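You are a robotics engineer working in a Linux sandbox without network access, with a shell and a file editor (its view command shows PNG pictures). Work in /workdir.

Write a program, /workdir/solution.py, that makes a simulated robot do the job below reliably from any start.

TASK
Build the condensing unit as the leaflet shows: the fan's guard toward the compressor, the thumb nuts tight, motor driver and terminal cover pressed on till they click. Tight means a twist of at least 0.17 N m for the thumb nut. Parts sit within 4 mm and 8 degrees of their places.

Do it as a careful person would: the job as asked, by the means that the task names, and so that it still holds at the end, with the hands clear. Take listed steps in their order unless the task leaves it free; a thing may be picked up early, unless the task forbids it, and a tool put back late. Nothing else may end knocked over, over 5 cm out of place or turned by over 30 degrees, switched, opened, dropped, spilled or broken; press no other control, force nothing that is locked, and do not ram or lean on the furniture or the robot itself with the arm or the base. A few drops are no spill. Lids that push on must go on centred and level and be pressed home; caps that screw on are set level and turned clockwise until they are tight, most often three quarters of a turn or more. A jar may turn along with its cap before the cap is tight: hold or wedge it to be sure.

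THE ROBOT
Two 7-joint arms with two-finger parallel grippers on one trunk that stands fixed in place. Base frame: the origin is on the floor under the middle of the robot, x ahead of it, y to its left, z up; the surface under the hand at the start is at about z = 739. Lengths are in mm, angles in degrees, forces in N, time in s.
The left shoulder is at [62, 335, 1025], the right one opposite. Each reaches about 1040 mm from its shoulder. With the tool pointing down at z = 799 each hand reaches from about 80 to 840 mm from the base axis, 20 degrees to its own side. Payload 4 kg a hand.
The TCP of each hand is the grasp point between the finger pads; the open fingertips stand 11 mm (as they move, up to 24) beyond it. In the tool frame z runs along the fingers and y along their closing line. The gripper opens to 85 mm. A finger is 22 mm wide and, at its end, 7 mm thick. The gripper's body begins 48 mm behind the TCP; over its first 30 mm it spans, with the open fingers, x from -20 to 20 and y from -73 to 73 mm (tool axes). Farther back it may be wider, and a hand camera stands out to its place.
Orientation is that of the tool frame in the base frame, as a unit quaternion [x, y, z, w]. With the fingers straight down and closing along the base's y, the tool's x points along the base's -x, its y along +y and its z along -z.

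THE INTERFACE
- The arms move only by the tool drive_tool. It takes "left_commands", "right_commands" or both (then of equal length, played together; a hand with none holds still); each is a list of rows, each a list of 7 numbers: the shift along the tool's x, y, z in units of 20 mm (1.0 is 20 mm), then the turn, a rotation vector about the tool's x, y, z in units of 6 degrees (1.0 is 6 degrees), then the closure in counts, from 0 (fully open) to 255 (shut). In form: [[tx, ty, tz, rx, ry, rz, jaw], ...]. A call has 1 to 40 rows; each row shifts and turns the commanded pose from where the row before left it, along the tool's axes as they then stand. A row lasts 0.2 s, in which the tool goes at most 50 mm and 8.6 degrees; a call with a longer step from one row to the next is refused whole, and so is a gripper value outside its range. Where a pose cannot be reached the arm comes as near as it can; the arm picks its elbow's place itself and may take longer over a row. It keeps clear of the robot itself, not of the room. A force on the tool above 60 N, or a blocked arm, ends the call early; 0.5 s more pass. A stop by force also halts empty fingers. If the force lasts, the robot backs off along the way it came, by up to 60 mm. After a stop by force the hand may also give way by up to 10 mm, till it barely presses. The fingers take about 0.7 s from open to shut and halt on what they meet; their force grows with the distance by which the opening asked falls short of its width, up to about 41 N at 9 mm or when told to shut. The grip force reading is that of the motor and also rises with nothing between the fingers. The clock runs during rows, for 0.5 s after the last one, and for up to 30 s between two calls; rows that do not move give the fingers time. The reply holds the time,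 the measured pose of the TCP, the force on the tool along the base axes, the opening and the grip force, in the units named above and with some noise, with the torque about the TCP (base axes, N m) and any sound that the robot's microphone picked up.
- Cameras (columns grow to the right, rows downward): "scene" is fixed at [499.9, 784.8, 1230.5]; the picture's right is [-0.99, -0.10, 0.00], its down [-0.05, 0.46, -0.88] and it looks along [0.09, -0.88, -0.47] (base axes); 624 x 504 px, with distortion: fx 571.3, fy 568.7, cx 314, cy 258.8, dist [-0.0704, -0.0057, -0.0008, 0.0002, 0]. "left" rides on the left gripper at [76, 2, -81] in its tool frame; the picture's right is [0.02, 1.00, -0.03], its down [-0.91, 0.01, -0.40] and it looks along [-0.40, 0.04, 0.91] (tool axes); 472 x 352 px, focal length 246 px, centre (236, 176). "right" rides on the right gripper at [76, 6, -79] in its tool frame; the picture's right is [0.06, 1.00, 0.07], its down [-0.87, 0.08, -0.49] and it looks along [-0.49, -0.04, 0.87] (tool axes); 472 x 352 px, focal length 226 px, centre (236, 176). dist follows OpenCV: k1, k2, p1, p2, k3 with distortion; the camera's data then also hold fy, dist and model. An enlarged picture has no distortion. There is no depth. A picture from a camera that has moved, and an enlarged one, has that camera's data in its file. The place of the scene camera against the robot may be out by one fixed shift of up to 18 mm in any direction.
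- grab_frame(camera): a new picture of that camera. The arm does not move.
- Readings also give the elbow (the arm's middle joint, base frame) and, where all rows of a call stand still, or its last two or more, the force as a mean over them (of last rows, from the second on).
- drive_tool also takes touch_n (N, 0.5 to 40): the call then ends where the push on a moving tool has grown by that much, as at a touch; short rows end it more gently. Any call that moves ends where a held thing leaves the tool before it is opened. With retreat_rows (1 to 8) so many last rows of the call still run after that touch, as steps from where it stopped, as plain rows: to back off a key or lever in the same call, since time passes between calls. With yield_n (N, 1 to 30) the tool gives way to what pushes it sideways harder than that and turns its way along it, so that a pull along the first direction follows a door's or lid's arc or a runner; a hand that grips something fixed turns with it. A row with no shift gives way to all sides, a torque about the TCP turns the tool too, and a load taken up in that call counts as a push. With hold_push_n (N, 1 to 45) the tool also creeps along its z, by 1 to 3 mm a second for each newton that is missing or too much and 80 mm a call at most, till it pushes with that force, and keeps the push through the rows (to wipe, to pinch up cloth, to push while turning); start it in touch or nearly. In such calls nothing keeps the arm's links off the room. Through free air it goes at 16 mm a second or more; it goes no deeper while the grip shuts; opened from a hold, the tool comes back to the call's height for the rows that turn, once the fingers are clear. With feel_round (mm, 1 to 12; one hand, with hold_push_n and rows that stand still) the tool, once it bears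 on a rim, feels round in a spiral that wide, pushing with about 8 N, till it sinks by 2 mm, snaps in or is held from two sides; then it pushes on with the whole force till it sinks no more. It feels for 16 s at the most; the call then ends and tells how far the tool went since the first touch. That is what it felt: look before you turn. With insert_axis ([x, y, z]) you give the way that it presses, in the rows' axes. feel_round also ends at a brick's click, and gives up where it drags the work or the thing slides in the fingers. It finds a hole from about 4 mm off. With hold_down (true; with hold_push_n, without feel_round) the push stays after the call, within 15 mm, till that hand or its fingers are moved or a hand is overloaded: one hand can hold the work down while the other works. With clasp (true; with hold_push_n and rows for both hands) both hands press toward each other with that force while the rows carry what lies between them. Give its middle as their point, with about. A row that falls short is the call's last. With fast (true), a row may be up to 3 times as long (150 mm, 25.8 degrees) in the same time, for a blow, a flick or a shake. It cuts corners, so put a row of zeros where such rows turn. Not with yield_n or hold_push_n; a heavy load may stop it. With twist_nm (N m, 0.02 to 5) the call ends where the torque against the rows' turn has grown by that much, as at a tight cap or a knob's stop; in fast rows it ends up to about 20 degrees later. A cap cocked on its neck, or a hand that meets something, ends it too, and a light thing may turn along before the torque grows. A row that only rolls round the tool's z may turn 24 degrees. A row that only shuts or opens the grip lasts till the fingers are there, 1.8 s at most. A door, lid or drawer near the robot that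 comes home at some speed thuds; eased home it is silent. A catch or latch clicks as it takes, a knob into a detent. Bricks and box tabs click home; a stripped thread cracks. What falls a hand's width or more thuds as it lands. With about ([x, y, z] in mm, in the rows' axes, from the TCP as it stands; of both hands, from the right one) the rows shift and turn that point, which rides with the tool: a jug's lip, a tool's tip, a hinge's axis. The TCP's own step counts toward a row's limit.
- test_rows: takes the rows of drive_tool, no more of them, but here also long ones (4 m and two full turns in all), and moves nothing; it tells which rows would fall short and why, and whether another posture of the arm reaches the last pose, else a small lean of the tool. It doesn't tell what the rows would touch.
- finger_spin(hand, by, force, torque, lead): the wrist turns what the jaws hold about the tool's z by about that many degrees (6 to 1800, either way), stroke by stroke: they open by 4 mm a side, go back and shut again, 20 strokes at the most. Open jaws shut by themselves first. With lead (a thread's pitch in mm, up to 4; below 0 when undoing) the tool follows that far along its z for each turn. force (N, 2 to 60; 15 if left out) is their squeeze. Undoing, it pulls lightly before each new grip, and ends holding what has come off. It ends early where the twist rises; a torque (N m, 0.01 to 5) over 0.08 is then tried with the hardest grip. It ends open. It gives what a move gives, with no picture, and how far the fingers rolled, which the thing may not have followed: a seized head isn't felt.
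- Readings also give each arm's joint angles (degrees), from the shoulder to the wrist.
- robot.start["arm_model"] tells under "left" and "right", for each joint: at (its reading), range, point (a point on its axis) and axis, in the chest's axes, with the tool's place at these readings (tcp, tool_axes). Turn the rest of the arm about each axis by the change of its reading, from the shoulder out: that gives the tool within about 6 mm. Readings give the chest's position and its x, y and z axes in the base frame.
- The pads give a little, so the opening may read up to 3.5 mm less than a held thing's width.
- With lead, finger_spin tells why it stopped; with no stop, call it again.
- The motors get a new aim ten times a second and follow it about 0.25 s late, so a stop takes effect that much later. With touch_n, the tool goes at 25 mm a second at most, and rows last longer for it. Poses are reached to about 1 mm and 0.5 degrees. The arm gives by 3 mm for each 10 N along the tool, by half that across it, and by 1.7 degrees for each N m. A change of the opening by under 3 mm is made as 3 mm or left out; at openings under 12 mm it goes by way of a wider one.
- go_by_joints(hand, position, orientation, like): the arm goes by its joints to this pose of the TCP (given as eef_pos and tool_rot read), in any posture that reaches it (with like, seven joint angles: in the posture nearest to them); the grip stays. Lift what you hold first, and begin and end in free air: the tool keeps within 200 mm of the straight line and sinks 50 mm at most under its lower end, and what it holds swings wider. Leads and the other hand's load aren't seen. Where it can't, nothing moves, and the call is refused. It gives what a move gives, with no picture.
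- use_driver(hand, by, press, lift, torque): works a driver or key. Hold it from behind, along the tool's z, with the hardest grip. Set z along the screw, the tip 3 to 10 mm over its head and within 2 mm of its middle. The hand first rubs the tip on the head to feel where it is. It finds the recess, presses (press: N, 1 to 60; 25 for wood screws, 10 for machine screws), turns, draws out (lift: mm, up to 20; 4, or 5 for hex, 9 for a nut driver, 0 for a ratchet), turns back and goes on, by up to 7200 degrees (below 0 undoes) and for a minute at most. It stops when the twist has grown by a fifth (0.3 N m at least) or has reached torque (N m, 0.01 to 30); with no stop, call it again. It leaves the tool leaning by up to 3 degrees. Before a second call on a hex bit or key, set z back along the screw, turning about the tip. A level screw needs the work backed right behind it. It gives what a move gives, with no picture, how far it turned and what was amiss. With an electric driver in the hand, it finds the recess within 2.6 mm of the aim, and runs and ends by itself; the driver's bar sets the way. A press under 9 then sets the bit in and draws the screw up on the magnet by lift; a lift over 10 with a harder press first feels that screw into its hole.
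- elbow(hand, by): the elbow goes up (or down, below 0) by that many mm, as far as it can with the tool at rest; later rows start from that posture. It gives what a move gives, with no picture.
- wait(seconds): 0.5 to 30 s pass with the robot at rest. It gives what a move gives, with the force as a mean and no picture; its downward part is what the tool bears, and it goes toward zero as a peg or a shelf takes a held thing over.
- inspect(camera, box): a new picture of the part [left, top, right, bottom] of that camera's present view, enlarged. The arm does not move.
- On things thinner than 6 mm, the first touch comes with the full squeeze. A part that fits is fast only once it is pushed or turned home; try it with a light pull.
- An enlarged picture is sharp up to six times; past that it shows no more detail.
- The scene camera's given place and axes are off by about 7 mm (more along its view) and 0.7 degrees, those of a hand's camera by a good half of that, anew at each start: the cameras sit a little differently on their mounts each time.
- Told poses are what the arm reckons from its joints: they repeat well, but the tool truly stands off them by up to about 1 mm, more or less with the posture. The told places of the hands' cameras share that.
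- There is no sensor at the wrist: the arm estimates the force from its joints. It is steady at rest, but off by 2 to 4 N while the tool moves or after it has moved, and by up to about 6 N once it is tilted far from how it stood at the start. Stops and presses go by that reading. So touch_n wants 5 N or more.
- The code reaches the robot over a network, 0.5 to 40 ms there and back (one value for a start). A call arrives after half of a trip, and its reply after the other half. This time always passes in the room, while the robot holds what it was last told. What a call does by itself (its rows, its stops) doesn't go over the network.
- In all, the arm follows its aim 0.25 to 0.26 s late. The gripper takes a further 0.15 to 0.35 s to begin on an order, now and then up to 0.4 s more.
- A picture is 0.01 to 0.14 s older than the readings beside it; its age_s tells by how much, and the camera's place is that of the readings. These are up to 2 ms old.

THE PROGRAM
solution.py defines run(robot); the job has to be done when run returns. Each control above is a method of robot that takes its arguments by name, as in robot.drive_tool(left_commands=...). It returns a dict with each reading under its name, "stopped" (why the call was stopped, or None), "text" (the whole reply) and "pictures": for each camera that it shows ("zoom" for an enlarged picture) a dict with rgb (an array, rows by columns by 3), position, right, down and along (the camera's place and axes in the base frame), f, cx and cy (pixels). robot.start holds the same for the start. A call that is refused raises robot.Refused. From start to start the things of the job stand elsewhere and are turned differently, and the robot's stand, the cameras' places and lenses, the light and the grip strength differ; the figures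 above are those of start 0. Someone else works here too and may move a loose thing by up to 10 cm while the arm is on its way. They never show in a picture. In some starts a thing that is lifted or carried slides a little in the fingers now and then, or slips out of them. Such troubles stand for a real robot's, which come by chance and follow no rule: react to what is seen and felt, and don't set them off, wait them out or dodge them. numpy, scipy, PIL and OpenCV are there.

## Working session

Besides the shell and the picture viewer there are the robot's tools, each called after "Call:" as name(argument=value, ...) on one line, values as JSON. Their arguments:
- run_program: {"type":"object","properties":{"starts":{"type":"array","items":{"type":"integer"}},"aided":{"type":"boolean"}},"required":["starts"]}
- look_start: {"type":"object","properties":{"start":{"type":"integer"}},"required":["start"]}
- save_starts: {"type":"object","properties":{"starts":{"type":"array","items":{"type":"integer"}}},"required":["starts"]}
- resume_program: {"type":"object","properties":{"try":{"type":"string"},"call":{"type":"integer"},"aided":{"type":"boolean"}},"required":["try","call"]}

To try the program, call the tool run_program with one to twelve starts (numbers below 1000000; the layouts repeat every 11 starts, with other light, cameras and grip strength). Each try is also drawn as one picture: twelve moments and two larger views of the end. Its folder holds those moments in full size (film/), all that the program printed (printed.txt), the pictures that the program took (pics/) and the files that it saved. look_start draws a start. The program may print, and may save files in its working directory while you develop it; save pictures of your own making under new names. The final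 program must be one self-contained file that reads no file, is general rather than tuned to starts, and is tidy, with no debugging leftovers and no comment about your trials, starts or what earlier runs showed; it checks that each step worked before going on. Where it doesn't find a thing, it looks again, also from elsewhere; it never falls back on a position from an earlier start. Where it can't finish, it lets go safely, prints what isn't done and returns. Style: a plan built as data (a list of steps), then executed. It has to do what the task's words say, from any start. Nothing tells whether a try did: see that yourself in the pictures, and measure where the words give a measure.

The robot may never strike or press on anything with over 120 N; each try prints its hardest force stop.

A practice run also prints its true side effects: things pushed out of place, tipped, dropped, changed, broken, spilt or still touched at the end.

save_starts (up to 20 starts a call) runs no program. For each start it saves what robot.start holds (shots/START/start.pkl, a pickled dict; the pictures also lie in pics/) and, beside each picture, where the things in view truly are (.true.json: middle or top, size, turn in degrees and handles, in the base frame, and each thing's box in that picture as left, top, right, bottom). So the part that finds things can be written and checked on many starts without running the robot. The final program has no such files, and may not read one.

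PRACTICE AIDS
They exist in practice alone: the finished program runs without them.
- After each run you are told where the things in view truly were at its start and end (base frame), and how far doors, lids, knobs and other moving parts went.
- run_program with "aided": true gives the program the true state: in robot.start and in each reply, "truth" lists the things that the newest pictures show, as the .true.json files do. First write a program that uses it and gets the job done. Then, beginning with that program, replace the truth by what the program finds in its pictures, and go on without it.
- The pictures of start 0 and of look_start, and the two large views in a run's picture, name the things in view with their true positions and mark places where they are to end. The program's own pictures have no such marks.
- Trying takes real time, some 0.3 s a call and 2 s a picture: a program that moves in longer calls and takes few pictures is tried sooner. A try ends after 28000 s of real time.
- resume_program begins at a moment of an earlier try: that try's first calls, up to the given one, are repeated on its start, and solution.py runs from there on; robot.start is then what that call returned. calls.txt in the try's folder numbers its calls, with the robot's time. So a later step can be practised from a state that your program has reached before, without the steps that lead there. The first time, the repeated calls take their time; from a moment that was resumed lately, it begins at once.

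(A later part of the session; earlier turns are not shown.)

```bash
cd /workdir && ls && wc -l src/*.py dev/*.py && cat src/00_head.py src/01_dev.py src/10_geometry.py
```

```text
__pycache__
dev
pics
runs
shots
solution.py
src
start0
view
   20 src/00_head.py
   24 src/01_dev.py
  167 src/10_geometry.py
  160 src/20_models.py
  100 src/30_view.py
   72 src/35_fit.py
  152 src/40_arm.py
   84 dev/ba.py
  108 dev/base.py
   26 dev/cal0.py
   40 dev/lib.py
   12 dev/mosaic.py
  123 dev/pmodels.py
    6 dev/reset.py
   12 dev/sheet.py
   19 dev/survey.py
   17 dev/t.py
   13 dev/t2.py
    8 dev/t3.py
   16 dev/x_cal.py
 1179 total
"""Builds the condensing unit of the leaflet with two arms and their hand cameras.

Every part has a mesh, which is fitted to the edges in enlarged pictures: on the bench, in the hand and in its seat.
PLAN lists the steps; each one is checked by sight, touch or sound before the next begins.
Lengths are in mm and angles in degrees. Meshes and seats are drawn at one nominal size and scaled to what is seen.
"""
import itertools
from dataclasses import dataclass
from functools import lru_cache

import cv2
import numpy as np
from scipy.spatial import cKDTree
from scipy.spatial.transform import Rotation

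UP = np.array([0.0, 0.0, 1.0])


class Trouble(Exception):
    """A step did not go as it should."""
import pickle, os, time  # DEV
np.set_printoptions(precision=2, suppress=True, linewidth=200)  # DEV
COUNT = [0, 0]  # DEV
def dev(*a): print(f"[{COUNT[1]}]", *[round(float(x), 2) if isinstance(x, (float, np.floating)) else x for x in a], flush=True)  # DEV
def snap(tag, views, items, others=()):  # DEV
    if not os.path.exists('printed.txt'): return  # DEV
    os.makedirs('snaps', exist_ok=True); ims = []; COUNT[0] += 1  # DEV
    for v in views:  # DEV
        im = np.clip(255 * (v.rgb[:, :, ::-1] / 255) ** .8, 0, 255).astype(np.uint8).copy()  # DEV
        for mesh, T in items:  # DEV
            loc, n, rim = v.trace(mesh, T, others, 3)  # DEV
            for p, r in zip(np.rint(v.project(carry(T, loc))).astype(int), rim): im[p[1], p[0]] = (255, 0, 255) if r else (0, 220, 0)  # DEV
        cv2.putText(im, f'{COUNT[0]} [{COUNT[1]}] {tag}', (5, 15), 0, .5, (0, 0, 255), 1); ims.append(im)  # DEV
    cv2.imwrite(f'snaps/{COUNT[0]:03d}_{COUNT[1]}_{tag.replace(" ", "_")}.png', np.hstack(ims))  # DEV
class Spy:  # DEV
    def __init__(s, robot): s.robot = robot; s.start = robot.start; s.Refused = robot.Refused; s.log = open('log.txt', 'w'); s.truth = robot.start.get('truth')  # DEV
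    def __getattr__(s, name):  # DEV
        def call(**k):  # DEV
            r = getattr(s.robot, name)(**k); COUNT[1] += 1; s.truth = r.get('truth')  # DEV
            a = k.get('hand') or k.get('camera') or ('left' if 'left_commands' in k else 'right')  # DEV
            extra = [l for l in r['text'].split('\n') if not l.startswith(('left_', 'right_', 'chest', 't:', 'left joints', 'right joints'))]  # DEV
            print(COUNT[1], name, {x: (len(y) if x.endswith('commands') else y) for x, y in k.items()}, *[r.get(x) for x in ('t', a + '_eef_pos', a + '_ft_force', a + '_wrist_torque', a + '_finger_gap', a + '_finger_force', a + '_joint angles') if x in r], extra if name != 'inspect' else '', file=s.log, flush=True)  # DEV
            return r  # DEV
        return call  # DEV


# ---------------------------------------------------------------- geometry

def pose(at=(0, 0, 0), yaw=0.0, pitch=0.0, roll=0.0):
    """A 4 x 4 frame: turned about z, then about its y, then about its x."""
    angles = np.radians([yaw, pitch, roll])
    (cz, cy, cx), (sz, sy, sx) = np.cos(angles), np.sin(angles)
    return np.array([[cz * cy, cz * sy * sx - sz * cx, cz * sy * cx + sz * sx, at[0]],
                     [sz * cy, sz * sy * sx + cz * cx, sz * sy * cx - cz * sx, at[1]],
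                     [-sy, cy * sx, cy * cx, at[2]],
                     [0, 0, 0, 1.0]])


def twist(vector):
    """The frame of a shift (mm) and a rotation vector (degrees)."""
    frame = pose(vector[:3])
    frame[:3, :3] = Rotation.from_rotvec(vector[3:6], degrees=True).as_matrix()
    return frame


def untwist(frame):
    return np.r_[frame[:3, 3], Rotation.from_matrix(frame[:3, :3]).as_rotvec(degrees=True)]


def inv(frame):
    return np.linalg.inv(frame)


def carry(frame, points):
    return np.asarray(points, float) @ frame[:3, :3].T + frame[:3, 3]


def sized(frame, scale):
    return frame * [scale, scale, scale, 1]


def raised(frame, by):
    return pose((0, 0, by)) @ frame


def unit(vectors):
    return vectors / (np.linalg.norm(vectors, axis=-1, keepdims=True) + 1e-12)


def norm(vector):
    return float(np.linalg.norm(vector))


def heading(vector):
    return float(np.degrees(np.arctan2(vector[1], vector[0])))


def wrap(angle, period=360.0):
    return (angle + period / 2) % period - period / 2


def tilt_of(frame):
    return float(np.degrees(np.arccos(np.clip(frame[2, 2], -1, 1))))


def lathe(profile, colours, frame=np.eye(4), sides=32):
    """A loft of circles; the profile lists (radius, height) from the bottom, round the outside, to the top."""
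    a = np.linspace(0, 2 * np.pi, sides, endpoint=False)
    return carry(frame, [np.c_[r * np.cos(a), r * np.sin(a), np.full(sides, z)] for r, z in profile]), colours


def oblong(profile, colours, frame=np.eye(4)):
    """A loft of rectangles; the profile lists (half length, half width, height)."""
    return carry(frame, [[(x, y, z), (-x, y, z), (-x, -y, z), (x, -y, z)] for x, y, z in profile]), colours


def block(x, y, bottom, top, colour, frame=np.eye(4)):
    return oblong([(0, 0, bottom), (x, y, bottom), (x, y, top), (0, 0, top)], colour, frame)


def bevelled(x, y, top, bevel, colour):
    def ring(a, b, cut, z):
        return [(sx * u, sy * v, z) for sx, sy in ((1, 1), (-1, 1), (-1, -1), (1, -1))
                for u, v in ((a, b - cut), (a - cut, b))[::sx * sy]]

    face = (x - bevel, y - bevel, 0.05)
    return np.array([ring(0, 0, 0, 0), ring(*face, 0), ring(x, y, bevel, bevel), ring(x, y, bevel, top - bevel),
                     ring(*face, top), ring(0, 0, 0, top)], float), colour


def prism(outline, bottom, top, colour, frame=np.eye(4)):
    outline = np.asarray(outline, float)
    middle = np.zeros_like(outline) + outline.mean(0)
    layers = [(middle, bottom), (outline, bottom), (outline, top), (middle, top)]
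    return carry(frame, [np.c_[ring, np.full(len(ring), z)] for ring, z in layers]), colour


def tube(path, radius, colour):
    """A round tube along a path of (x, z) points."""
    path = np.asarray(path, float)
    legs = unit(np.diff(path, axis=0))
    ways = np.r_[legs[:1], legs[:-1] + legs[1:], legs[-1:]]
    return np.array([lathe([(radius, 0)], colour, pose((x, 0, z), pitch=heading(way[::-1])), 20)[0][0]
                     for (x, z), way in zip(path, ways)]), colour


class Mesh:
    """Coloured four-sided faces and the edges between them, made from lofts."""

    def __init__(self, *lofts):
        quads, colours, edges, sides = [], [], [], []
        for rings, colour in lofts:
            bands, count = len(rings) - 1, rings.shape[1]
            names = colour.split()
            ahead = np.roll(rings, -1, 1)
            index = len(colours) + np.arange(bands * count).reshape(bands, count)
            quads.append(np.stack([rings[:-1], ahead[:-1], ahead[1:], rings[1:]], 2).reshape(-1, 4, 3))
            colours += [names[min(band, len(names) - 1)] for band in range(bands) for _ in range(count)]
            edges += [np.stack([rings[:-1], rings[1:]], 2), np.stack([rings[1:-1], ahead[1:-1]], 2)]
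            sides += [np.stack([index, np.roll(index, 1, 1)], 2), np.stack([index[:-1], index[1:]], 2)]
        self.quads = q = np.concatenate(quads)
        self.colours = np.array(colours)
        self.edges = np.concatenate([e.reshape(-1, 2, 3) for e in edges])
        self.sides = np.concatenate([s.reshape(-1, 2) for s in sides])
        spans = np.cross(q[:, 2] - q[:, 0], q[:, 3] - q[:, 1]) / 2
        self.normals, self.areas, self.centres = unit(spans), np.linalg.norm(spans, axis=1), q.mean(1)
        one, other = self.sides.T
        bent = (self.normals[one] * self.normals[other]).sum(1) < 0.8
        self.creased = bent | (self.colours[one] != self.colours[other])
        self.low, self.high = q.min((0, 1)), q.max((0, 1))
        self.corners = np.array(list(itertools.product(*zip(self.low, self.high))))
        self.middle = (self.low + self.high) / 2

    def facing(self, eye):
        return ((eye - self.centres) * self.normals).sum(1) > 0

    def scatter(self, count):
        """Points spread over the surface, and the faces that they lie on."""
        faces = np.searchsorted(np.cumsum(self.areas), (np.arange(count) + 0.5) / count * self.areas.sum())
        u, v = ((np.arange(count)[:, None] * step + 0.5) % 1 for step in (0.7548777, 0.5698403))
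        a, b, c, d = self.quads[faces].transpose(1, 0, 2)
        return (a + u * (b - a)) * (1 - v) + (d + u * (c - d)) * v, faces

    def hides(self, eye, points, margin=0.4):
        """Which points lie behind the surface as seen from the eye."""
        hidden = np.zeros(len(points), bool)
        rays = points - eye
        with np.errstate(divide="ignore", invalid="ignore"):
            spans = np.sort([(self.low - eye) / rays, (self.high - eye) / rays], axis=0)
        near = np.flatnonzero(np.maximum(spans[0].max(1), 0) < np.minimum(spans[1].min(1), 1))
        front = self.facing(eye)
        if len(near) and front.any():
            quads, normals, ways = self.quads[front] - eye, self.normals[front], unit(rays[near])
            walls = unit(np.cross(np.roll(quads, -1, 1), quads)).astype(np.float32)
            inside = np.ones((len(near), len(quads)), bool)
            for k in range(4):
                inside &= ways.astype(np.float32) @ walls[:, k].T >= -1e-7
            ray, face = np.nonzero(inside)
            depth = (quads[face, 0] * normals[face]).sum(1) / np.minimum((ways[ray] * normals[face]).sum(1), -1e-9)
            hidden[near[ray[depth < np.linalg.norm(rays[near[ray]], axis=1) - margin]]] = True
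        return hidden

    def outline(self, eye, spacing):
        """Evenly spaced places (edge, share of its length) on the creases and the silhouette."""
        one, other = self.facing(eye)[self.sides.T]
        edges = np.flatnonzero((one != other) | (self.creased & one))
        lengths = np.linalg.norm(np.diff(self.edges[edges], axis=1)[:, 0], axis=1)
        ends = np.cumsum(lengths)
        along = np.arange(spacing / 2, lengths.sum(), spacing)
        k = np.searchsorted(ends, along)
        return edges[k], 1 - (ends[k] - along) / lengths[k], (one != other)[edges[k]]
```

```bash
cd /workdir && cat src/20_models.py
```

```text
# ---------------------------------------------------------------- the parts and the hand

COMPRESSOR_SEAT = pose((78, 18, 28))
FEET = [pose(yaw=angle) @ pose((62, 0, 0)) for angle in (120, 0, 240)]
STUDS = [(COMPRESSOR_SEAT @ foot)[:2, 3] for foot in FEET]
SLOT = pose((-75, 20, 0))
RING = pose((-22, -68, 0))


def port(x, y, top, neck):
    return lathe([(5, top - 12 - neck), (5, top - 14), (7.6, top - 12), (7.6, top), (5.7, top), (4.5, top - 1.3),
                  (4.5, top - 10), (0, top - 10)], "copper", pose((x, y, 0)), 24)


def pan_mesh():
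    def cup(bore, frame):
        return lathe([(bore + 3, 12), (bore + 3, 32), (bore + 1.3, 32), (bore, 29), (bore, 12), (bore - 1, 12)],
                     "grey", frame)

    def walls(x, y, top, colour, frame):
        shape = [(4, 12), (3, 12), (3, top - 0.3), (1.5, top), (0, top - 3), (0, 12), (-1, 12)]
        return oblong([(x + out, y + out, z) for out, z in shape], colour, frame)

    studs = [lathe([(3.95, 12), (3.95, 41.4), (2.75, 43), (0, 43)], "grey", pose((x, y, 0)), 16) for x, y in STUDS]
    return Mesh(bevelled(160, 100, 12, 2.6, "white"), *studs,
                cup(11.7, pose((-109, 80, 0))), cup(11.7, pose((-109, -40, 0))), cup(20.8, RING),
                walls(13.3, 46.8, 30, "grey", SLOT), walls(35.5, 13.5, 20, "black", pose((112, -76, 0))),
                block(40, 8, 11, 12.1, "blue", pose((-100, -86, 0))))


def compressor_mesh():
    eyes = [lathe([(4.5, 0), (11.7, 0), (11.7, 4), (4.5, 4), (4.5, 0), (5, 0)], "black", foot, 24) for foot in FEET]
    legs = [prism([(-47, -19.1), (-5.5, -10.1), (-5.5, 10.1), (-47, 19.1)], 0, 4, "black", foot) for foot in FEET]
    return Mesh(*eyes, *legs, port(-16, 8, 114, 22),
                lathe([(0, 2), (27.9, 2), (27.9, 67), (28.4, 68.3), (28.4, 73), (25, 82), (0, 83)], "black"),
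                lathe([(9, 80), (9, 91.2), (8, 92.2), (0, 92.2)], "yellow", pose((11, -6, 0))),
                lathe([(0, 18), (4, 18), (11.3, 24), (11.3, 66), (4, 72), (4, 82), (5, 82), (5, 87.3), (4, 88.3),
                       (0, 88.3)], "black black black black copper blue", pose((20, 34.6, 0)), 24))


def driver_mesh():
    fins = [block(0.7, 12, 37, 50, "grey", pose((x, 0, 0))) for x in np.linspace(-32.3, 32.3, 12)]
    return Mesh(bevelled(35, 13, 34, 2, "blue"), block(33, 12, 34, 37, "grey"),
                block(25, 13.1, 13.8, 27.2, "white"), *fins)


def condenser_mesh():
    headers = [lathe([(0, 0), (11, 0), (11, 116), (7.6, 116), (7.6, 130), (5.7, 130), (4.5, 128.7), (4.5, 120),
                      (0, 120)], "grey grey grey copper", pose((0, y, 0)), 24) for y in (-60, 60)]
    return Mesh(*headers, block(8.9, 55, 24.5, 113.6, "grey"))


def pipe_mesh(span, radius, length, colour):
    bend = [(span / 2 - 16.4 * t * t, 34 - 16.4 * (1 - t) ** 2) for t in np.linspace(0, 1, 7)]
    half = [(span / 2, 0), *bend]
    return Mesh(tube([(-x, z) for x, z in half] + half[::-1], 3.95, "copper"),
                lathe([(3.95, -length - 7), (radius, -length), (radius, length), (3.95, length + 7)], colour,
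                      pose((0, 0, 34), pitch=90), 24))


@dataclass(eq=False)
class Kind:
    """A kind of thing, and how it is taken."""
    name: str
    mesh: Mesh
    period: float           # the turn after which it looks the same, 0 if it is round
    width: float = 0        # between the pads
    grip: float = 0         # height of the middle of the grip
    depth: float = 0        # lowest height of the fingertips
    bearings: tuple = (0,)  # where the hand's camera may be, seen from the part
    leans: tuple = (0,)     # sideways leans of the hand that the grip allows
    pegs: tuple = ((0, 0, 0),)  # the points that have to meet the seat

    def __post_init__(self):
        self.points = self.mesh.scatter(int(min(self.mesh.areas.sum() / 14, 7000)))[0]

    @property
    def turns(self):
        return [pose(yaw=yaw) for yaw in np.arange(0, 360, self.period or 15)]


PAN = Kind("base pan", pan_mesh(), 360)
BOARD = Kind("parts board", Mesh(block(90, 120, 0, 15, "wood")), 180)
MOUNT = Kind("mount", Mesh(lathe([(4.5, 0), (14, 0), (14, 5), (12.5, 8), (14, 11), (14, 16), (4.5, 16), (4.5, 0)],
                                 "black")), 0, width=27, grip=11, depth=3)
NUT = Kind("thumb nut", Mesh(lathe([(4, 0), (7, 0), (7, 5), (11.4, 5), (11.4, 15), (10.4, 16), (4, 16), (4, 0)],
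                                   "yellow")), 0, width=23, grip=12, depth=4)
COVER = Kind("terminal cover", Mesh(lathe([(0, 0), (12.65, 0), (12.65, 16.8), (11.45, 18), (0, 18)], "yellow")), 0,
             width=25.3, grip=13, depth=6)
COMPRESSOR = Kind("compressor", compressor_mesh(), 360, width=56, grip=66, depth=52,
                  bearings=(15, 30, 45, 60, 75, 90, 105, 195, 210, 225, 240, 255, 270, 285),
                  pegs=tuple(foot[:3, 3] for foot in FEET))
DRIVER = Kind("motor driver", driver_mesh(), 180, width=26, grip=30, depth=16, pegs=((-35, 0, 0), (35, 0, 0)))
FAN = Kind("fan", Mesh(block(12.5, 46, 0, 92, "black")), 360, width=25, grip=78, depth=60, bearings=(90, 270),
           pegs=((0, -46, 0), (0, 46, 0)))
RECEIVER = Kind("receiver", Mesh(lathe([(0, 0), (20, 0), (20, 89), (16, 100), (5, 106)], "red"), port(0, 0, 130, 12)),
                0, width=40, grip=84, depth=72)
CONDENSER = Kind("condenser", condenser_mesh(), 180, width=18, grip=107, depth=95, bearings=(90,),
                 pegs=((0, -60, 0), (0, 60, 0)))
LIQUID_PIPE = Kind("liquid pipe", pipe_mesh(91.4, 10.9, 20, "black"), 180, width=21, grip=34, depth=20,
                   leans=(0, -12, 12, -24, 24), pegs=((-45.7, 0, 0), (45.7, 0, 0)))
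DISCHARGE_PIPE = Kind("discharge pipe", pipe_mesh(179.3, 8.9, 28, "copper"), 180, width=17.5, grip=34, depth=20,
                      leans=(0, -12, 12, -24, 24), pegs=((-89.65, 0, 0), (89.65, 0, 0)))

WIDE = 85.0


def fingertip(gap):
    """How far the fingertips stand beyond the TCP; they swing on links."""
    return np.sqrt(57.5 ** 2 - (gap / 2 - 5.5) ** 2) - 32.8


def pads_mesh(gap):
    tip, arc = fingertip(gap), np.radians(np.linspace(0, 90, 5))
    half = [(11, tip - 37.5), *zip(6.1 + 4.9 * np.cos(arc), tip - 4.9 + 4.9 * np.sin(arc))]
    outline = half + [(-x, z) for x, z in half[::-1]]
    rings = [np.array([(x, -gap / 2 - y, z) for x, z in outline]) for y in (0.1, 2.05, 6.7)]
    rings = [0 * rings[0] + rings[0].mean(0), *rings, 0 * rings[-1] + rings[-1].mean(0)]
    return Mesh(*[(carry(pose(yaw=yaw), rings), "black black grey") for yaw in (0, 180)])


@lru_cache(maxsize=None)
def fingers_mesh(gap, pads=True):
    """What the fingers hide from the hand's camera."""
    tip, y, lofts = fingertip(gap), gap / 2, []
    for side in (pose(), pose(yaw=180)):
        links = [(y + 1, tip - 40), (5, -85), (75, -90), (y + 33, tip - 46), (y + 10, tip - 37)]
        lofts += [block(8, 4, tip - 45, tip - 5, "black", side @ pose((0, y + 10.6, 0))),
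                  prism(links, -16, 16, "black", side @ pose(yaw=90, roll=90))]
        if pads:
            lofts.append(block(12, 4.2, tip - 38, tip + 0.8, "black", side @ pose((0, y + 3.4, 0))))
    return Mesh(*lofts)


def hand_boxes(gap):
    """Boxes round the half of the hand with y above 0, as their low and high corners."""
    tip, y = fingertip(gap), gap / 2
    return np.array([[(-11, y, tip - 38), (11, y + 7, tip + 1)],
                     [(-7, y + 7, tip - 38), (7, y + 14, tip - 5)],
                     [(-14, y + 1, tip - 50), (14, y + 16, tip - 37)],
                     [(-15, y, tip - 60), (15, y + 33, tip - 43)],
                     [(-18, y / 2 + 4, -60), (18, y / 2 + 50, tip - 60)],
                     [(-20, 0, -95), (20, 30, -48)],
                     [(-16, 0, -95), (16, y / 4 + 63, -58)],
                     [(-56, 0, -122), (0, 22, -82)],
                     [(30, 0, -128), (106, 21, -76)],
                     [(0, 0, -170), (74, 48, -140)],
                     [(-42, 0, -330), (42, 42, -95)]]).transpose(1, 0, 2)


def hand_clearance(tool, gap, points):
    """The least distance from the hand to any of the points, up to 40 mm."""
    local = carry(inv(tool), points)
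    local[:, 1] = np.abs(local[:, 1])
    local = local[(local[:, 2] < 65) & (local[:, 1] < 115) & (np.abs(local[:, 0] - 25) < 120), None]
    low, high = hand_boxes(gap)
    outside = np.maximum(np.maximum(low - local, local - high), 0)
    return float(np.sqrt((outside ** 2).sum(2).min(initial=1600)))
```

```bash
cd /workdir && cat src/30_view.py src/35_fit.py
```

```text
# ---------------------------------------------------------------- pictures

class View:
    """A picture, its camera's frame, and the (mesh, frame) pairs that rode in front of that camera."""

    def __init__(self, picture, correction=np.eye(4), covers=()):
        frame = pose(picture["position"])
        axes = np.array([picture["right"], picture["down"], picture["along"]]).T
        frame[:3, :3] = Rotation.from_matrix(axes).as_matrix()
        self.frame = frame @ correction
        self.f = picture["f"]
        self.centre = np.array([picture["cx"], picture["cy"]]) - 0.5
        self.rgb = np.asarray(picture["rgb"], np.float32)
        self.size = np.array(self.rgb.shape[1::-1])
        self.covers = list(covers)
        self.maps = {}

    @property
    def eye(self):
        return self.frame[:3, 3]

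    def depth(self, points):
        return np.maximum((points - self.eye) @ self.frame[:3, 2], 1.0)

    def project(self, points):
        local = (points - self.eye) @ self.frame[:3, :3]
        return self.centre + self.f * local[..., :2] / np.maximum(local[..., 2:], 1.0)

    def rays(self, pixels):
        flat = (np.asarray(pixels, float) - self.centre) / self.f
        return flat @ self.frame[:3, :2].T + self.frame[:3, 2]

    def on_level(self, pixels, z):
        rays = self.rays(pixels)
        return self.eye + rays * (z - self.eye[2]) / np.minimum(rays[..., 2:], -1e-3)

    def holds(self, pixels, border=3):
        return ((pixels >= border) & (pixels <= self.size - 1 - border)).all(-1)

    def shows(self, points, solids):
        shown = self.holds(self.project(points))
        for mesh, frame in [*solids, *self.covers]:
            back = inv(frame)
            shown[shown] = ~mesh.hides(carry(back, self.eye), carry(back, points[shown]))
        return shown

    def trace(self, mesh, frame, others=(), spacing=5.0):
        """The visible edge points of a mesh: own coordinates, normals in the picture, silhouette or not."""
        step = spacing * self.depth(carry(frame, mesh.middle)) / self.f
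        edges, share, rim = mesh.outline(carry(inv(frame), self.eye), max(step, 0.4))
        start, end = mesh.edges[edges].transpose(1, 0, 2)
        local = start + (end - start) * share[:, None]
        points = carry(frame, local)
        way = self.project(carry(frame, local + 0.1 * unit(end - start))) - self.project(points)
        keep = self.shows(points, [(mesh, frame), *others])
        keep &= np.linalg.norm(way, axis=1) > 0.02 * self.f / self.depth(points)
        self.traced = edges[keep], share[keep]  # DEV
        return local[keep], unit(way[keep])[:, ::-1] * [1, -1], rim[keep]

    def steps(self, pixels, normals, reach):
        """The colour steps along each normal: their offsets (px) and heights, 0 where there is none."""
        offsets = np.arange(-reach - 2, reach + 3)
        line = pixels[:, None] + offsets[:, None] * normals[:, None]
        aside = normals[:, None, ::-1] * [1, -1]
        profile = sum(cv2.remap(self.rgb, (line + k * aside).astype(np.float32), None, cv2.INTER_LINEAR,
                                borderMode=cv2.BORDER_REPLICATE) for k in (-2, -1, 0, 1, 2)) / 5
        slope = np.linalg.norm(profile[:, 2:] - profile[:, :-2], axis=2)
        before, here, after = slope[:, :-2], slope[:, 1:-1], slope[:, 2:]
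        peak = (here >= before) & (here > after)
        shift = 0.5 * (before - after) / np.minimum(before - 2 * here + after, -1e-6)
        return offsets[2:-2] + shift * peak, here * peak / (40 + profile[:, 2:-2].mean(2)) * 140

    def match(self, points, normals, doubt):
        """Pairs edge points with steps about `doubt` mm away: planes through the eye, and their weights."""
        pixels = self.project(points)
        spread = np.maximum(doubt * self.f / self.depth(points), 1.0)[:, None]
        offsets, heights = self.steps(pixels, normals, int(min(2.5 * spread.max(), 60)) + 1)
        trust = np.maximum(heights - 7, 0) / (heights + 25)
        best = np.arange(len(points)), (trust * np.exp(-0.5 * (offsets / spread) ** 2)).argmax(1)
        found = pixels + offsets[best][:, None] * normals
        planes = unit(np.cross(self.rays(found), self.rays(found + normals[:, ::-1] * [1, -1])))
        return planes, trust[best]

    def edge_map(self, blur):
        """For eight directions, how clear an edge lies within about `blur` px of each pixel."""
        blur = int(np.clip(round(blur), 1, 12))
        if blur not in self.maps:
            smooth = cv2.GaussianBlur(self.rgb, (0, 0), 0.8)
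            gx, gy = (cv2.Sobel(smooth, -1, *d) / 4 for d in ((1, 0), (0, 1)))
            xx, yy, xy = (gx * gx).sum(2), (gy * gy).sum(2), (gx * gy).sum(2)
            height = np.sqrt(xx + yy) / (40 + smooth.mean(2)) * 140
            trust = np.maximum(height - 6, 0) / (height + 30)
            double = np.arctan2(2 * xy, xx - yy)
            disc = cv2.getStructuringElement(cv2.MORPH_ELLIPSE, (blur | 1, blur | 1))
            layers = [trust * np.maximum(np.cos(double - k * np.float32(np.pi / 4)), 0) ** 3 for k in range(8)]
            layers = np.array([cv2.GaussianBlur(cv2.dilate(layer, disc), (0, 0), blur / 2) for layer in layers])
            self.maps[blur] = (layers - 0.7 * layers.mean(0)).astype(np.float16)
        return self.maps[blur]


def seek(mesh, frames, views, others, radius, step):
    """Slides the mesh over the level from each frame; gives (score, frame) for each, the best first."""
    line = np.arange(-np.ceil(radius / step), np.ceil(radius / step) + 1) * step
    shifts = np.array([(x, y, 0) for x in line for y in line if np.hypot(x, y) <= radius + step])
    found = []
    for frame in frames:
        scores, weight = np.zeros(len(shifts)), 20.0
        for view in views:
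            blur = step * view.f / view.depth(carry(frame, mesh.middle))
            local, normals, rim = view.trace(mesh, frame, others, 6)
            pixels = np.rint(view.project(carry(frame, local) + shifts[:, None])).astype(int)
            u, v = np.clip(pixels, 0, view.size - 1).transpose(2, 0, 1)
            ways = np.rint(np.arctan2(normals[:, 1], normals[:, 0]) * 8 / np.pi).astype(int) % 8
            weights = np.where(rim, 1, 0.5)
            scores += (view.edge_map(blur)[ways, v, u] * view.holds(pixels)) @ weights
            weight += weights.sum()
        found.append((scores.max() / weight, pose(shifts[scores.argmax()]) @ frame))
    return sorted(found, key=lambda pair: -pair[0])


def fit(mesh, frame, views, others, slack, doubts=(1.5, 1, 0.6, 0.4, 0.3), pivot=None):
    """Moves a mesh onto the edges in the views.

    slack is how far it is likely to be off in shift (3), turn (3) and size (percent), in the pivot's frame.
    """
    pivot = pose(frame[:3, 3]) if pivot is None else pivot
    stiffness = np.diag(1 / np.maximum(slack, 1e-3) ** 2)
    rest, moved = inv(pivot) @ frame, np.zeros(7)
    for doubt in doubts:
        traces = [(view, *view.trace(mesh, frame, others)) for view in views]
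        for _ in range(2):
            normal, pull = stiffness.copy(), stiffness @ moved
            for view, local, normals, rim in traces:
                if len(local):
                    points = carry(frame, local)
                    planes, trust = view.match(points, normals, doubt)
                    misses = ((points - view.eye) * planes).sum(1)
                    noise = np.hypot(0.5 * view.depth(points) / view.f, 0.08)
                    weights = trust * np.where(rim, 0.2, 0.1) / noise ** 2
                    weights /= (1 + (misses / np.maximum(1.5 * noise, doubt / 1.5)) ** 2) ** 2
                    planes, arms = planes @ pivot[:3, :3], carry(inv(pivot), points) - moved[:3]
                    slopes = np.c_[planes, np.radians(np.cross(arms, planes)), (arms * planes).sum(1) / 100]
                    normal += slopes.T @ (slopes * weights[:, None])
                    pull += slopes.T @ (misses * weights)
            moved -= np.linalg.solve(normal, pull)
            frame = pivot @ sized(twist(moved), 1 + moved[6] / 100) @ rest
    return frame


def support(mesh, frame, views, others):
    """The share of the mesh's visible edges that the views show where they should be."""
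    hits, total = 0.0, 5.0
    for view in views:
        local, normals, rim = view.trace(mesh, frame, others, 4)
        if len(local):
            points = carry(frame, local)
            offsets, heights = view.steps(view.project(points), normals, 5)
            near = np.abs(offsets) < 0.6 + 0.3 * (view.f / view.depth(points))[:, None]
            weights = np.where(rim, 1, 0.4)
            hits += weights @ (near & (heights > 11)).any(1)
            total += weights.sum()
    return hits / total


def scale_of(frame):
    return norm(frame[:3, 0])


def rigid(frame):
    return sized(frame, 1 / scale_of(frame))
```

```bash
cd /workdir && cat src/40_arm.py dev/build.sh dev/lib.py dev/x_cal.py
```

```text
# ---------------------------------------------------------------- an arm

def pointing(at, bearing, tilt=0.0, lean=0.0):
    """The tool pointing down with its camera toward the bearing; tilt swings the fingers that way too."""
    return pose(at, bearing, roll=lean) @ pose(pitch=-tilt, roll=180)


class Arm:
    """One arm with its gripper and its camera."""

    def __init__(self, robot, name):
        self.robot, self.name = robot, name
        self.side = 1 if name == "left" else -1
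        model = robot.start["arm_model"][name]
        joints = np.array([*model["point"], model["tcp"]])
        self.shoulder = np.r_[joints[0, :2], joints[1, 2]] + robot.start["chest position"]
        self.upper, self.fore, self.hand = (norm(joints[k + 2] - joints[k]) for k in (1, 3, 5))
        self.longest = self.upper + self.fore - 9
        self.home = pointing(self.shoulder + (330, 130 * self.side, 0), 20 * self.side)
        self.opening = WIDE
        self.load = None
        self.note(robot.start)
        picture = self.robot.grab_frame(camera=name)["pictures"][name]
        self.lens = View(picture)
        self.mount = inv(self.tool) @ self.lens.frame
        self.correction = np.eye(4)

    def note(self, reply):
        self.reply = reply
        self.tool = pose(reply[self.name + "_eef_pos"])
        self.tool[:3, :3] = Rotation.from_quat(reply[self.name + "_tool_rot"]).as_matrix()
        self.gap = reply[self.name + "_finger_gap"]
        self.force = np.array(reply[self.name + "_ft_force"])
        self.torque = np.array(reply[self.name + "_wrist_torque"])
        return reply

    def wrist(self, tools):
        return tools[..., :3, 3] - self.hand * tools[..., :3, 2] - self.shoulder

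    def posture(self, tools):
        """The joint angles that give these tool frames with the elbow up."""
        tools = np.reshape(tools, (-1, 4, 4))
        wrist = self.wrist(tools)
        span = np.linalg.norm(wrist, axis=1)
        bend = np.arccos(np.clip((span ** 2 - self.upper ** 2 - self.fore ** 2) / (2 * self.upper * self.fore), -1, 1))
        turn = np.arctan2(wrist[:, 1], wrist[:, 0])
        dip = np.arccos(wrist[:, 2] / span) - np.arctan2(np.sin(bend), self.upper / self.fore + np.cos(bend))
        m = Rotation.from_euler("ZY", np.c_[turn, dip + bend]).inv().as_matrix() @ tools[:, :3, :3]
        angles = np.c_[-turn, dip, 0 * dip, bend, np.arctan2(m[:, 1, 2], m[:, 0, 2]),
                       np.arccos(np.clip(m[:, 2, 2], -1, 1)), np.arctan2(-m[:, 2, 1], m[:, 2, 0])]
        return np.degrees(angles) * self.side ** np.arange(1, 8)

    def strain(self, tools):
        """How awkward each tool frame is: 0 if easy, infinite if out of reach."""
        _, _, _, bend, swivel, wrist, roll = np.abs(self.posture(tools)).T
        strain = np.maximum(36 - bend, 0) / 6 + np.maximum(25 - wrist, 0) / 6 + (roll / 110) ** 2
        able = (bend > 18) & (bend < 140) & (wrist > 10) & (wrist < 114) & (roll < 160) & (swivel < 120)
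        return np.where(able, strain, np.inf)

    def within_reach(self, tool):
        """The tool frame, drawn toward the shoulder if it is too far out."""
        wrist = self.wrist(tool)
        excess = max(norm(wrist[:2]) - np.sqrt(self.longest ** 2 - wrist[2] ** 2) + 1, 0)
        return pose(-excess * unit(wrist * (1, 1, 0))) @ tool

    def swing(self, start, goal):
        """Tool frames from start to goal; the wrist goes straight and rolls the way that its range allows."""
        ends = [self.wrist(start), self.wrist(goal)]
        bearings = [heading(tool[:3, 0]) for tool in (start, goal)]
        first, last = (heading(end) + wrap(bearing - heading(end)) for end, bearing in zip(ends, bearings))
        base = pose(yaw=-first) @ start
        tilting = untwist(inv(base) @ pose(yaw=-last) @ goal) * (0, 0, 0, 1, 1, 1)
        count = int(norm(ends[1] - ends[0]) / 35 + (abs(last - first) + norm(tilting)) / 8) + 1
        tools = []
        for t in np.linspace(0, 1, count + 1)[1:]:
            tool = pose(yaw=first + t * (last - first)) @ base @ twist(t * tilting)
            tool[:3, 3] = self.shoulder + ends[0] + t * (ends[1] - ends[0]) + self.hand * tool[:3, 2]
            tool[2, 3] = start[2, 3] + t * (goal[2, 3] - start[2, 3])
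            tools.append(tool)
        return tools

    def row(self, step=np.zeros(6)):
        return [float(x) for x in (*step[:3] / 20, *step[3:] / 6, np.clip(3 * (WIDE - self.opening), 0, 255))]

    def drive(self, rows, **options):
        for first in range(0, len(rows), 40):
            self.note(self.robot.drive_tool(**{self.name + "_commands": rows[first:first + 40]}, **options))
            if self.reply["stopped"]:
                return False
        return True

    def move(self, *tools, pace=40.0, rest=0, **options):
        """Goes through the tool frames at `pace` mm a row; tells whether it got through without a stop."""
        rows, here = [], self.tool
        for tool in tools:
            whole, start = untwist(inv(here) @ tool), here
            count = int(max(norm(whole[:3]) / pace, norm(whole[3:]) / min(8.3, pace))) + 1
            for k in range(count):
                there = start @ twist(whole * (k + 1) / count)
                rows.append(self.row(untwist(inv(here) @ there)))
                here = there
        return self.drive(rows + [self.row()] * rest, **options)

    def rest(self, rows=2):
        self.drive([self.row()] * rows)

    def set_opening(self, opening):
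        self.opening = float(np.clip(opening, 0, WIDE))
        self.rest(2)

    def unwind(self):
        """Goes home by the joints, which leaves the elbow up and the wrist in the middle of its range."""
        self.note(self.robot.go_by_joints(
            hand=self.name, position=self.home[:3, 3].tolist(), like=self.posture(self.home)[0].tolist(),
            orientation=Rotation.from_matrix(self.home[:3, :3]).as_quat().tolist()))

    def look(self, points=None, margin=8.0, pads=True):
        """A view enlarged round the points, or the camera's whole view."""
        self.lens.frame = self.tool @ self.mount @ self.correction
        size = self.lens.size
        middle = half = size / 2
        if points is not None:
            pixels = self.lens.project(points)
            border = margin * self.lens.f / self.lens.depth(points).mean()
            low, high = np.clip([pixels.min(0) - border, pixels.max(0) + border], 0, size)
            half = half * max(((high - low) / size).max(), 1 / 6)
            middle = np.clip((low + high) / 2, half, size - half)
        box = np.rint([*middle - half, *middle + half]).astype(int).tolist()
        picture = self.robot.inspect(camera=self.name, box=box)["pictures"]["zoom"]
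        return View(picture, self.correction, [(fingers_mesh(round(self.gap), pads), self.tool)])

    def calibrate(self):
        """Finds how the camera really sits on the hand, from where it sees the finger pads."""
        pads, tool = pads_mesh(self.gap), self.tool
        corners = np.array(list(itertools.product((-11, 11), (self.gap / 2, self.gap / 2 + 7), (-27, 12))))
        views = [self.look(carry(tool, corners * (1, side, 1)), 10, pads=False) for side in (-1, 1)]
        camera = views[0].frame
        starts = [camera @ pose(shift) @ inv(camera) @ tool for shift in itertools.product((0, -5, 5), repeat=3)]
        best = (0, tool)
        for start in starts:
            seen = fit(pads, start, views, [], (6, 6, 6, 0.3, 0.3, 0.3, 0), (4, 3, 2, 1.5, 1), camera)
            seen = fit(pads, seen, views, [], (3, 3, 3, 2, 2, 2, 0), (1, 0.5, 0.3, 0.2, 0.1), camera)
            best = max(best, (support(pads, seen, views, []), seen), key=lambda pair: pair[0])
            if best[0] > 0.85:
                break
        dev("calibration", self.name, best[0], untwist(inv(camera) @ tool @ inv(best[1]) @ camera))  # DEV
        snap("pads", views, [(pads, best[1])])  # DEV
        if best[0] > 0.7:
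            self.correction = self.correction @ inv(camera) @ tool @ inv(best[1]) @ camera
        return best[0] > 0.7
#!/bin/bash
# build.sh [final] [extra file]
cd /workdir
if [ "$1" = final ]; then cat src/*.py | grep -v '# DEV$' > solution.py; else cat src/*.py $1 > solution.py; fi
python3 -m py_compile solution.py && wc -l solution.py
import pickle, json, inspect, sys, glob, os, time
for f in sorted(glob.glob('/workdir/src/*.py')): exec(compile(open(f).read(),f,'exec'))
np.set_printoptions(precision=2,suppress=True,linewidth=200)
def sheet(ims,cols=3):
    ims=list(ims)
    while len(ims)%cols: ims.append(ims[0]*0)
    return np.vstack([np.hstack(ims[i:i+cols]) for i in range(0,len(ims),cols)])
def overlay(v,items,others=(),text='',gain=1):
    im=np.clip(255*(v.rgb[:,:,::-1]/255)**(1/gain),0,255).astype(np.uint8).copy()
    for mesh,T in items:
        loc,n,rim=v.trace(mesh,T,others,3)
        for p,r in zip(v.project(carry(T,loc)),rim):
            im[int(round(p[1])),int(round(p[0]))]=(255,0,255) if r else (0,200,0)
    cv2.putText(im,text,(5,15),0,0.5,(0,0,255),1)
    return im
def shift2d(v,mesh,T,others,mm):
    loc,n,rim=v.trace(mesh,T,others)
    P=carry(T,loc); px=v.project(P); k=v.f/v.depth(P).mean()
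    b=np.round(np.arctan2(n[:,1],n[:,0])/(np.pi/8)).astype(int)%8
    c=np.zeros(2)
    for R,st in [(mm*k,3),(4,1)]:
        M=v.edge_map(st+1)
        g=np.arange(-R,R+.1,st); G=np.stack(np.meshgrid(g,g),-1).reshape(-1,2)+c
        q=np.clip(np.round(px[None]+G[:,None]).astype(int),0,v.size-1)
        sc=(M[b[None],q[...,1],q[...,0]]*np.where(rim,1,.5)).mean(1); c=G[sc.argmax()]
    return c
def T_of(p,q):
    T=pose(p); T[:3,:3]=Rotation.from_quat(q).as_matrix(); return T
def rectify(v,T,ua,va,ur,vr,k,st=10,off=(0,0,0),gain=1.):
    U,W=np.meshgrid(np.arange(ur[0],ur[1],1/k),np.arange(vr[0],vr[1],np.sign(vr[1]-vr[0])/k))
    P=np.zeros(U.shape+(3,))+off; P[...,ua]=U; P[...,va]=W
    im=cv2.remap(v.rgb,v.project(carry(T,P)).astype(np.float32),None,cv2.INTER_CUBIC)
    im=(255*(np.clip(im[:,:,::-1],0,255)/255)**(1/gain)).astype(np.uint8).copy()
    for a in range(-400,400,st):
        for b in range(-400,400,st):
            x,y=int(round((a-ur[0])*k)),int(round((b-vr[0])*k*np.sign(vr[1]-vr[0])))
            cv2.circle(im,(x,y),1,(0,255,255) if a and b else (0,0,255),-1)
        if a%(2*st)==0:
            cv2.putText(im,str(a),(int((a-ur[0])*k)-8,10),0,.35,(255,0,0)); cv2.putText(im,str(a),(0,int((a-vr[0])*k*np.sign(vr[1]-vr[0]))+3),0,.35,(255,0,0))
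    return im

def run(robot):
    robot = Spy(robot)
    arms = [Arm(robot, n) for n in ('left', 'right')]
    out = []
    for a in arms:
        a.unwind(); a.rest(); t = time.time(); a.calibrate(); dev(time.time() - t)
    for a in arms:
        for bearing in (45, 10, -25):
            b = bearing * a.side
            goal = pointing(a.shoulder + carry(pose(yaw=b), (500, 0, 70)), b, 38)
            a.move(*a.swing(a.tool, goal), rest=2)
            v = a.look(); out.append((a.name, v.frame, v.f, v.centre, v.rgb.astype(np.uint8), a.tool))
            if bearing == 10: a.calibrate()
        a.move(*a.swing(a.tool, a.home))
    pickle.dump(out, open('survey.pkl', 'wb'))
```

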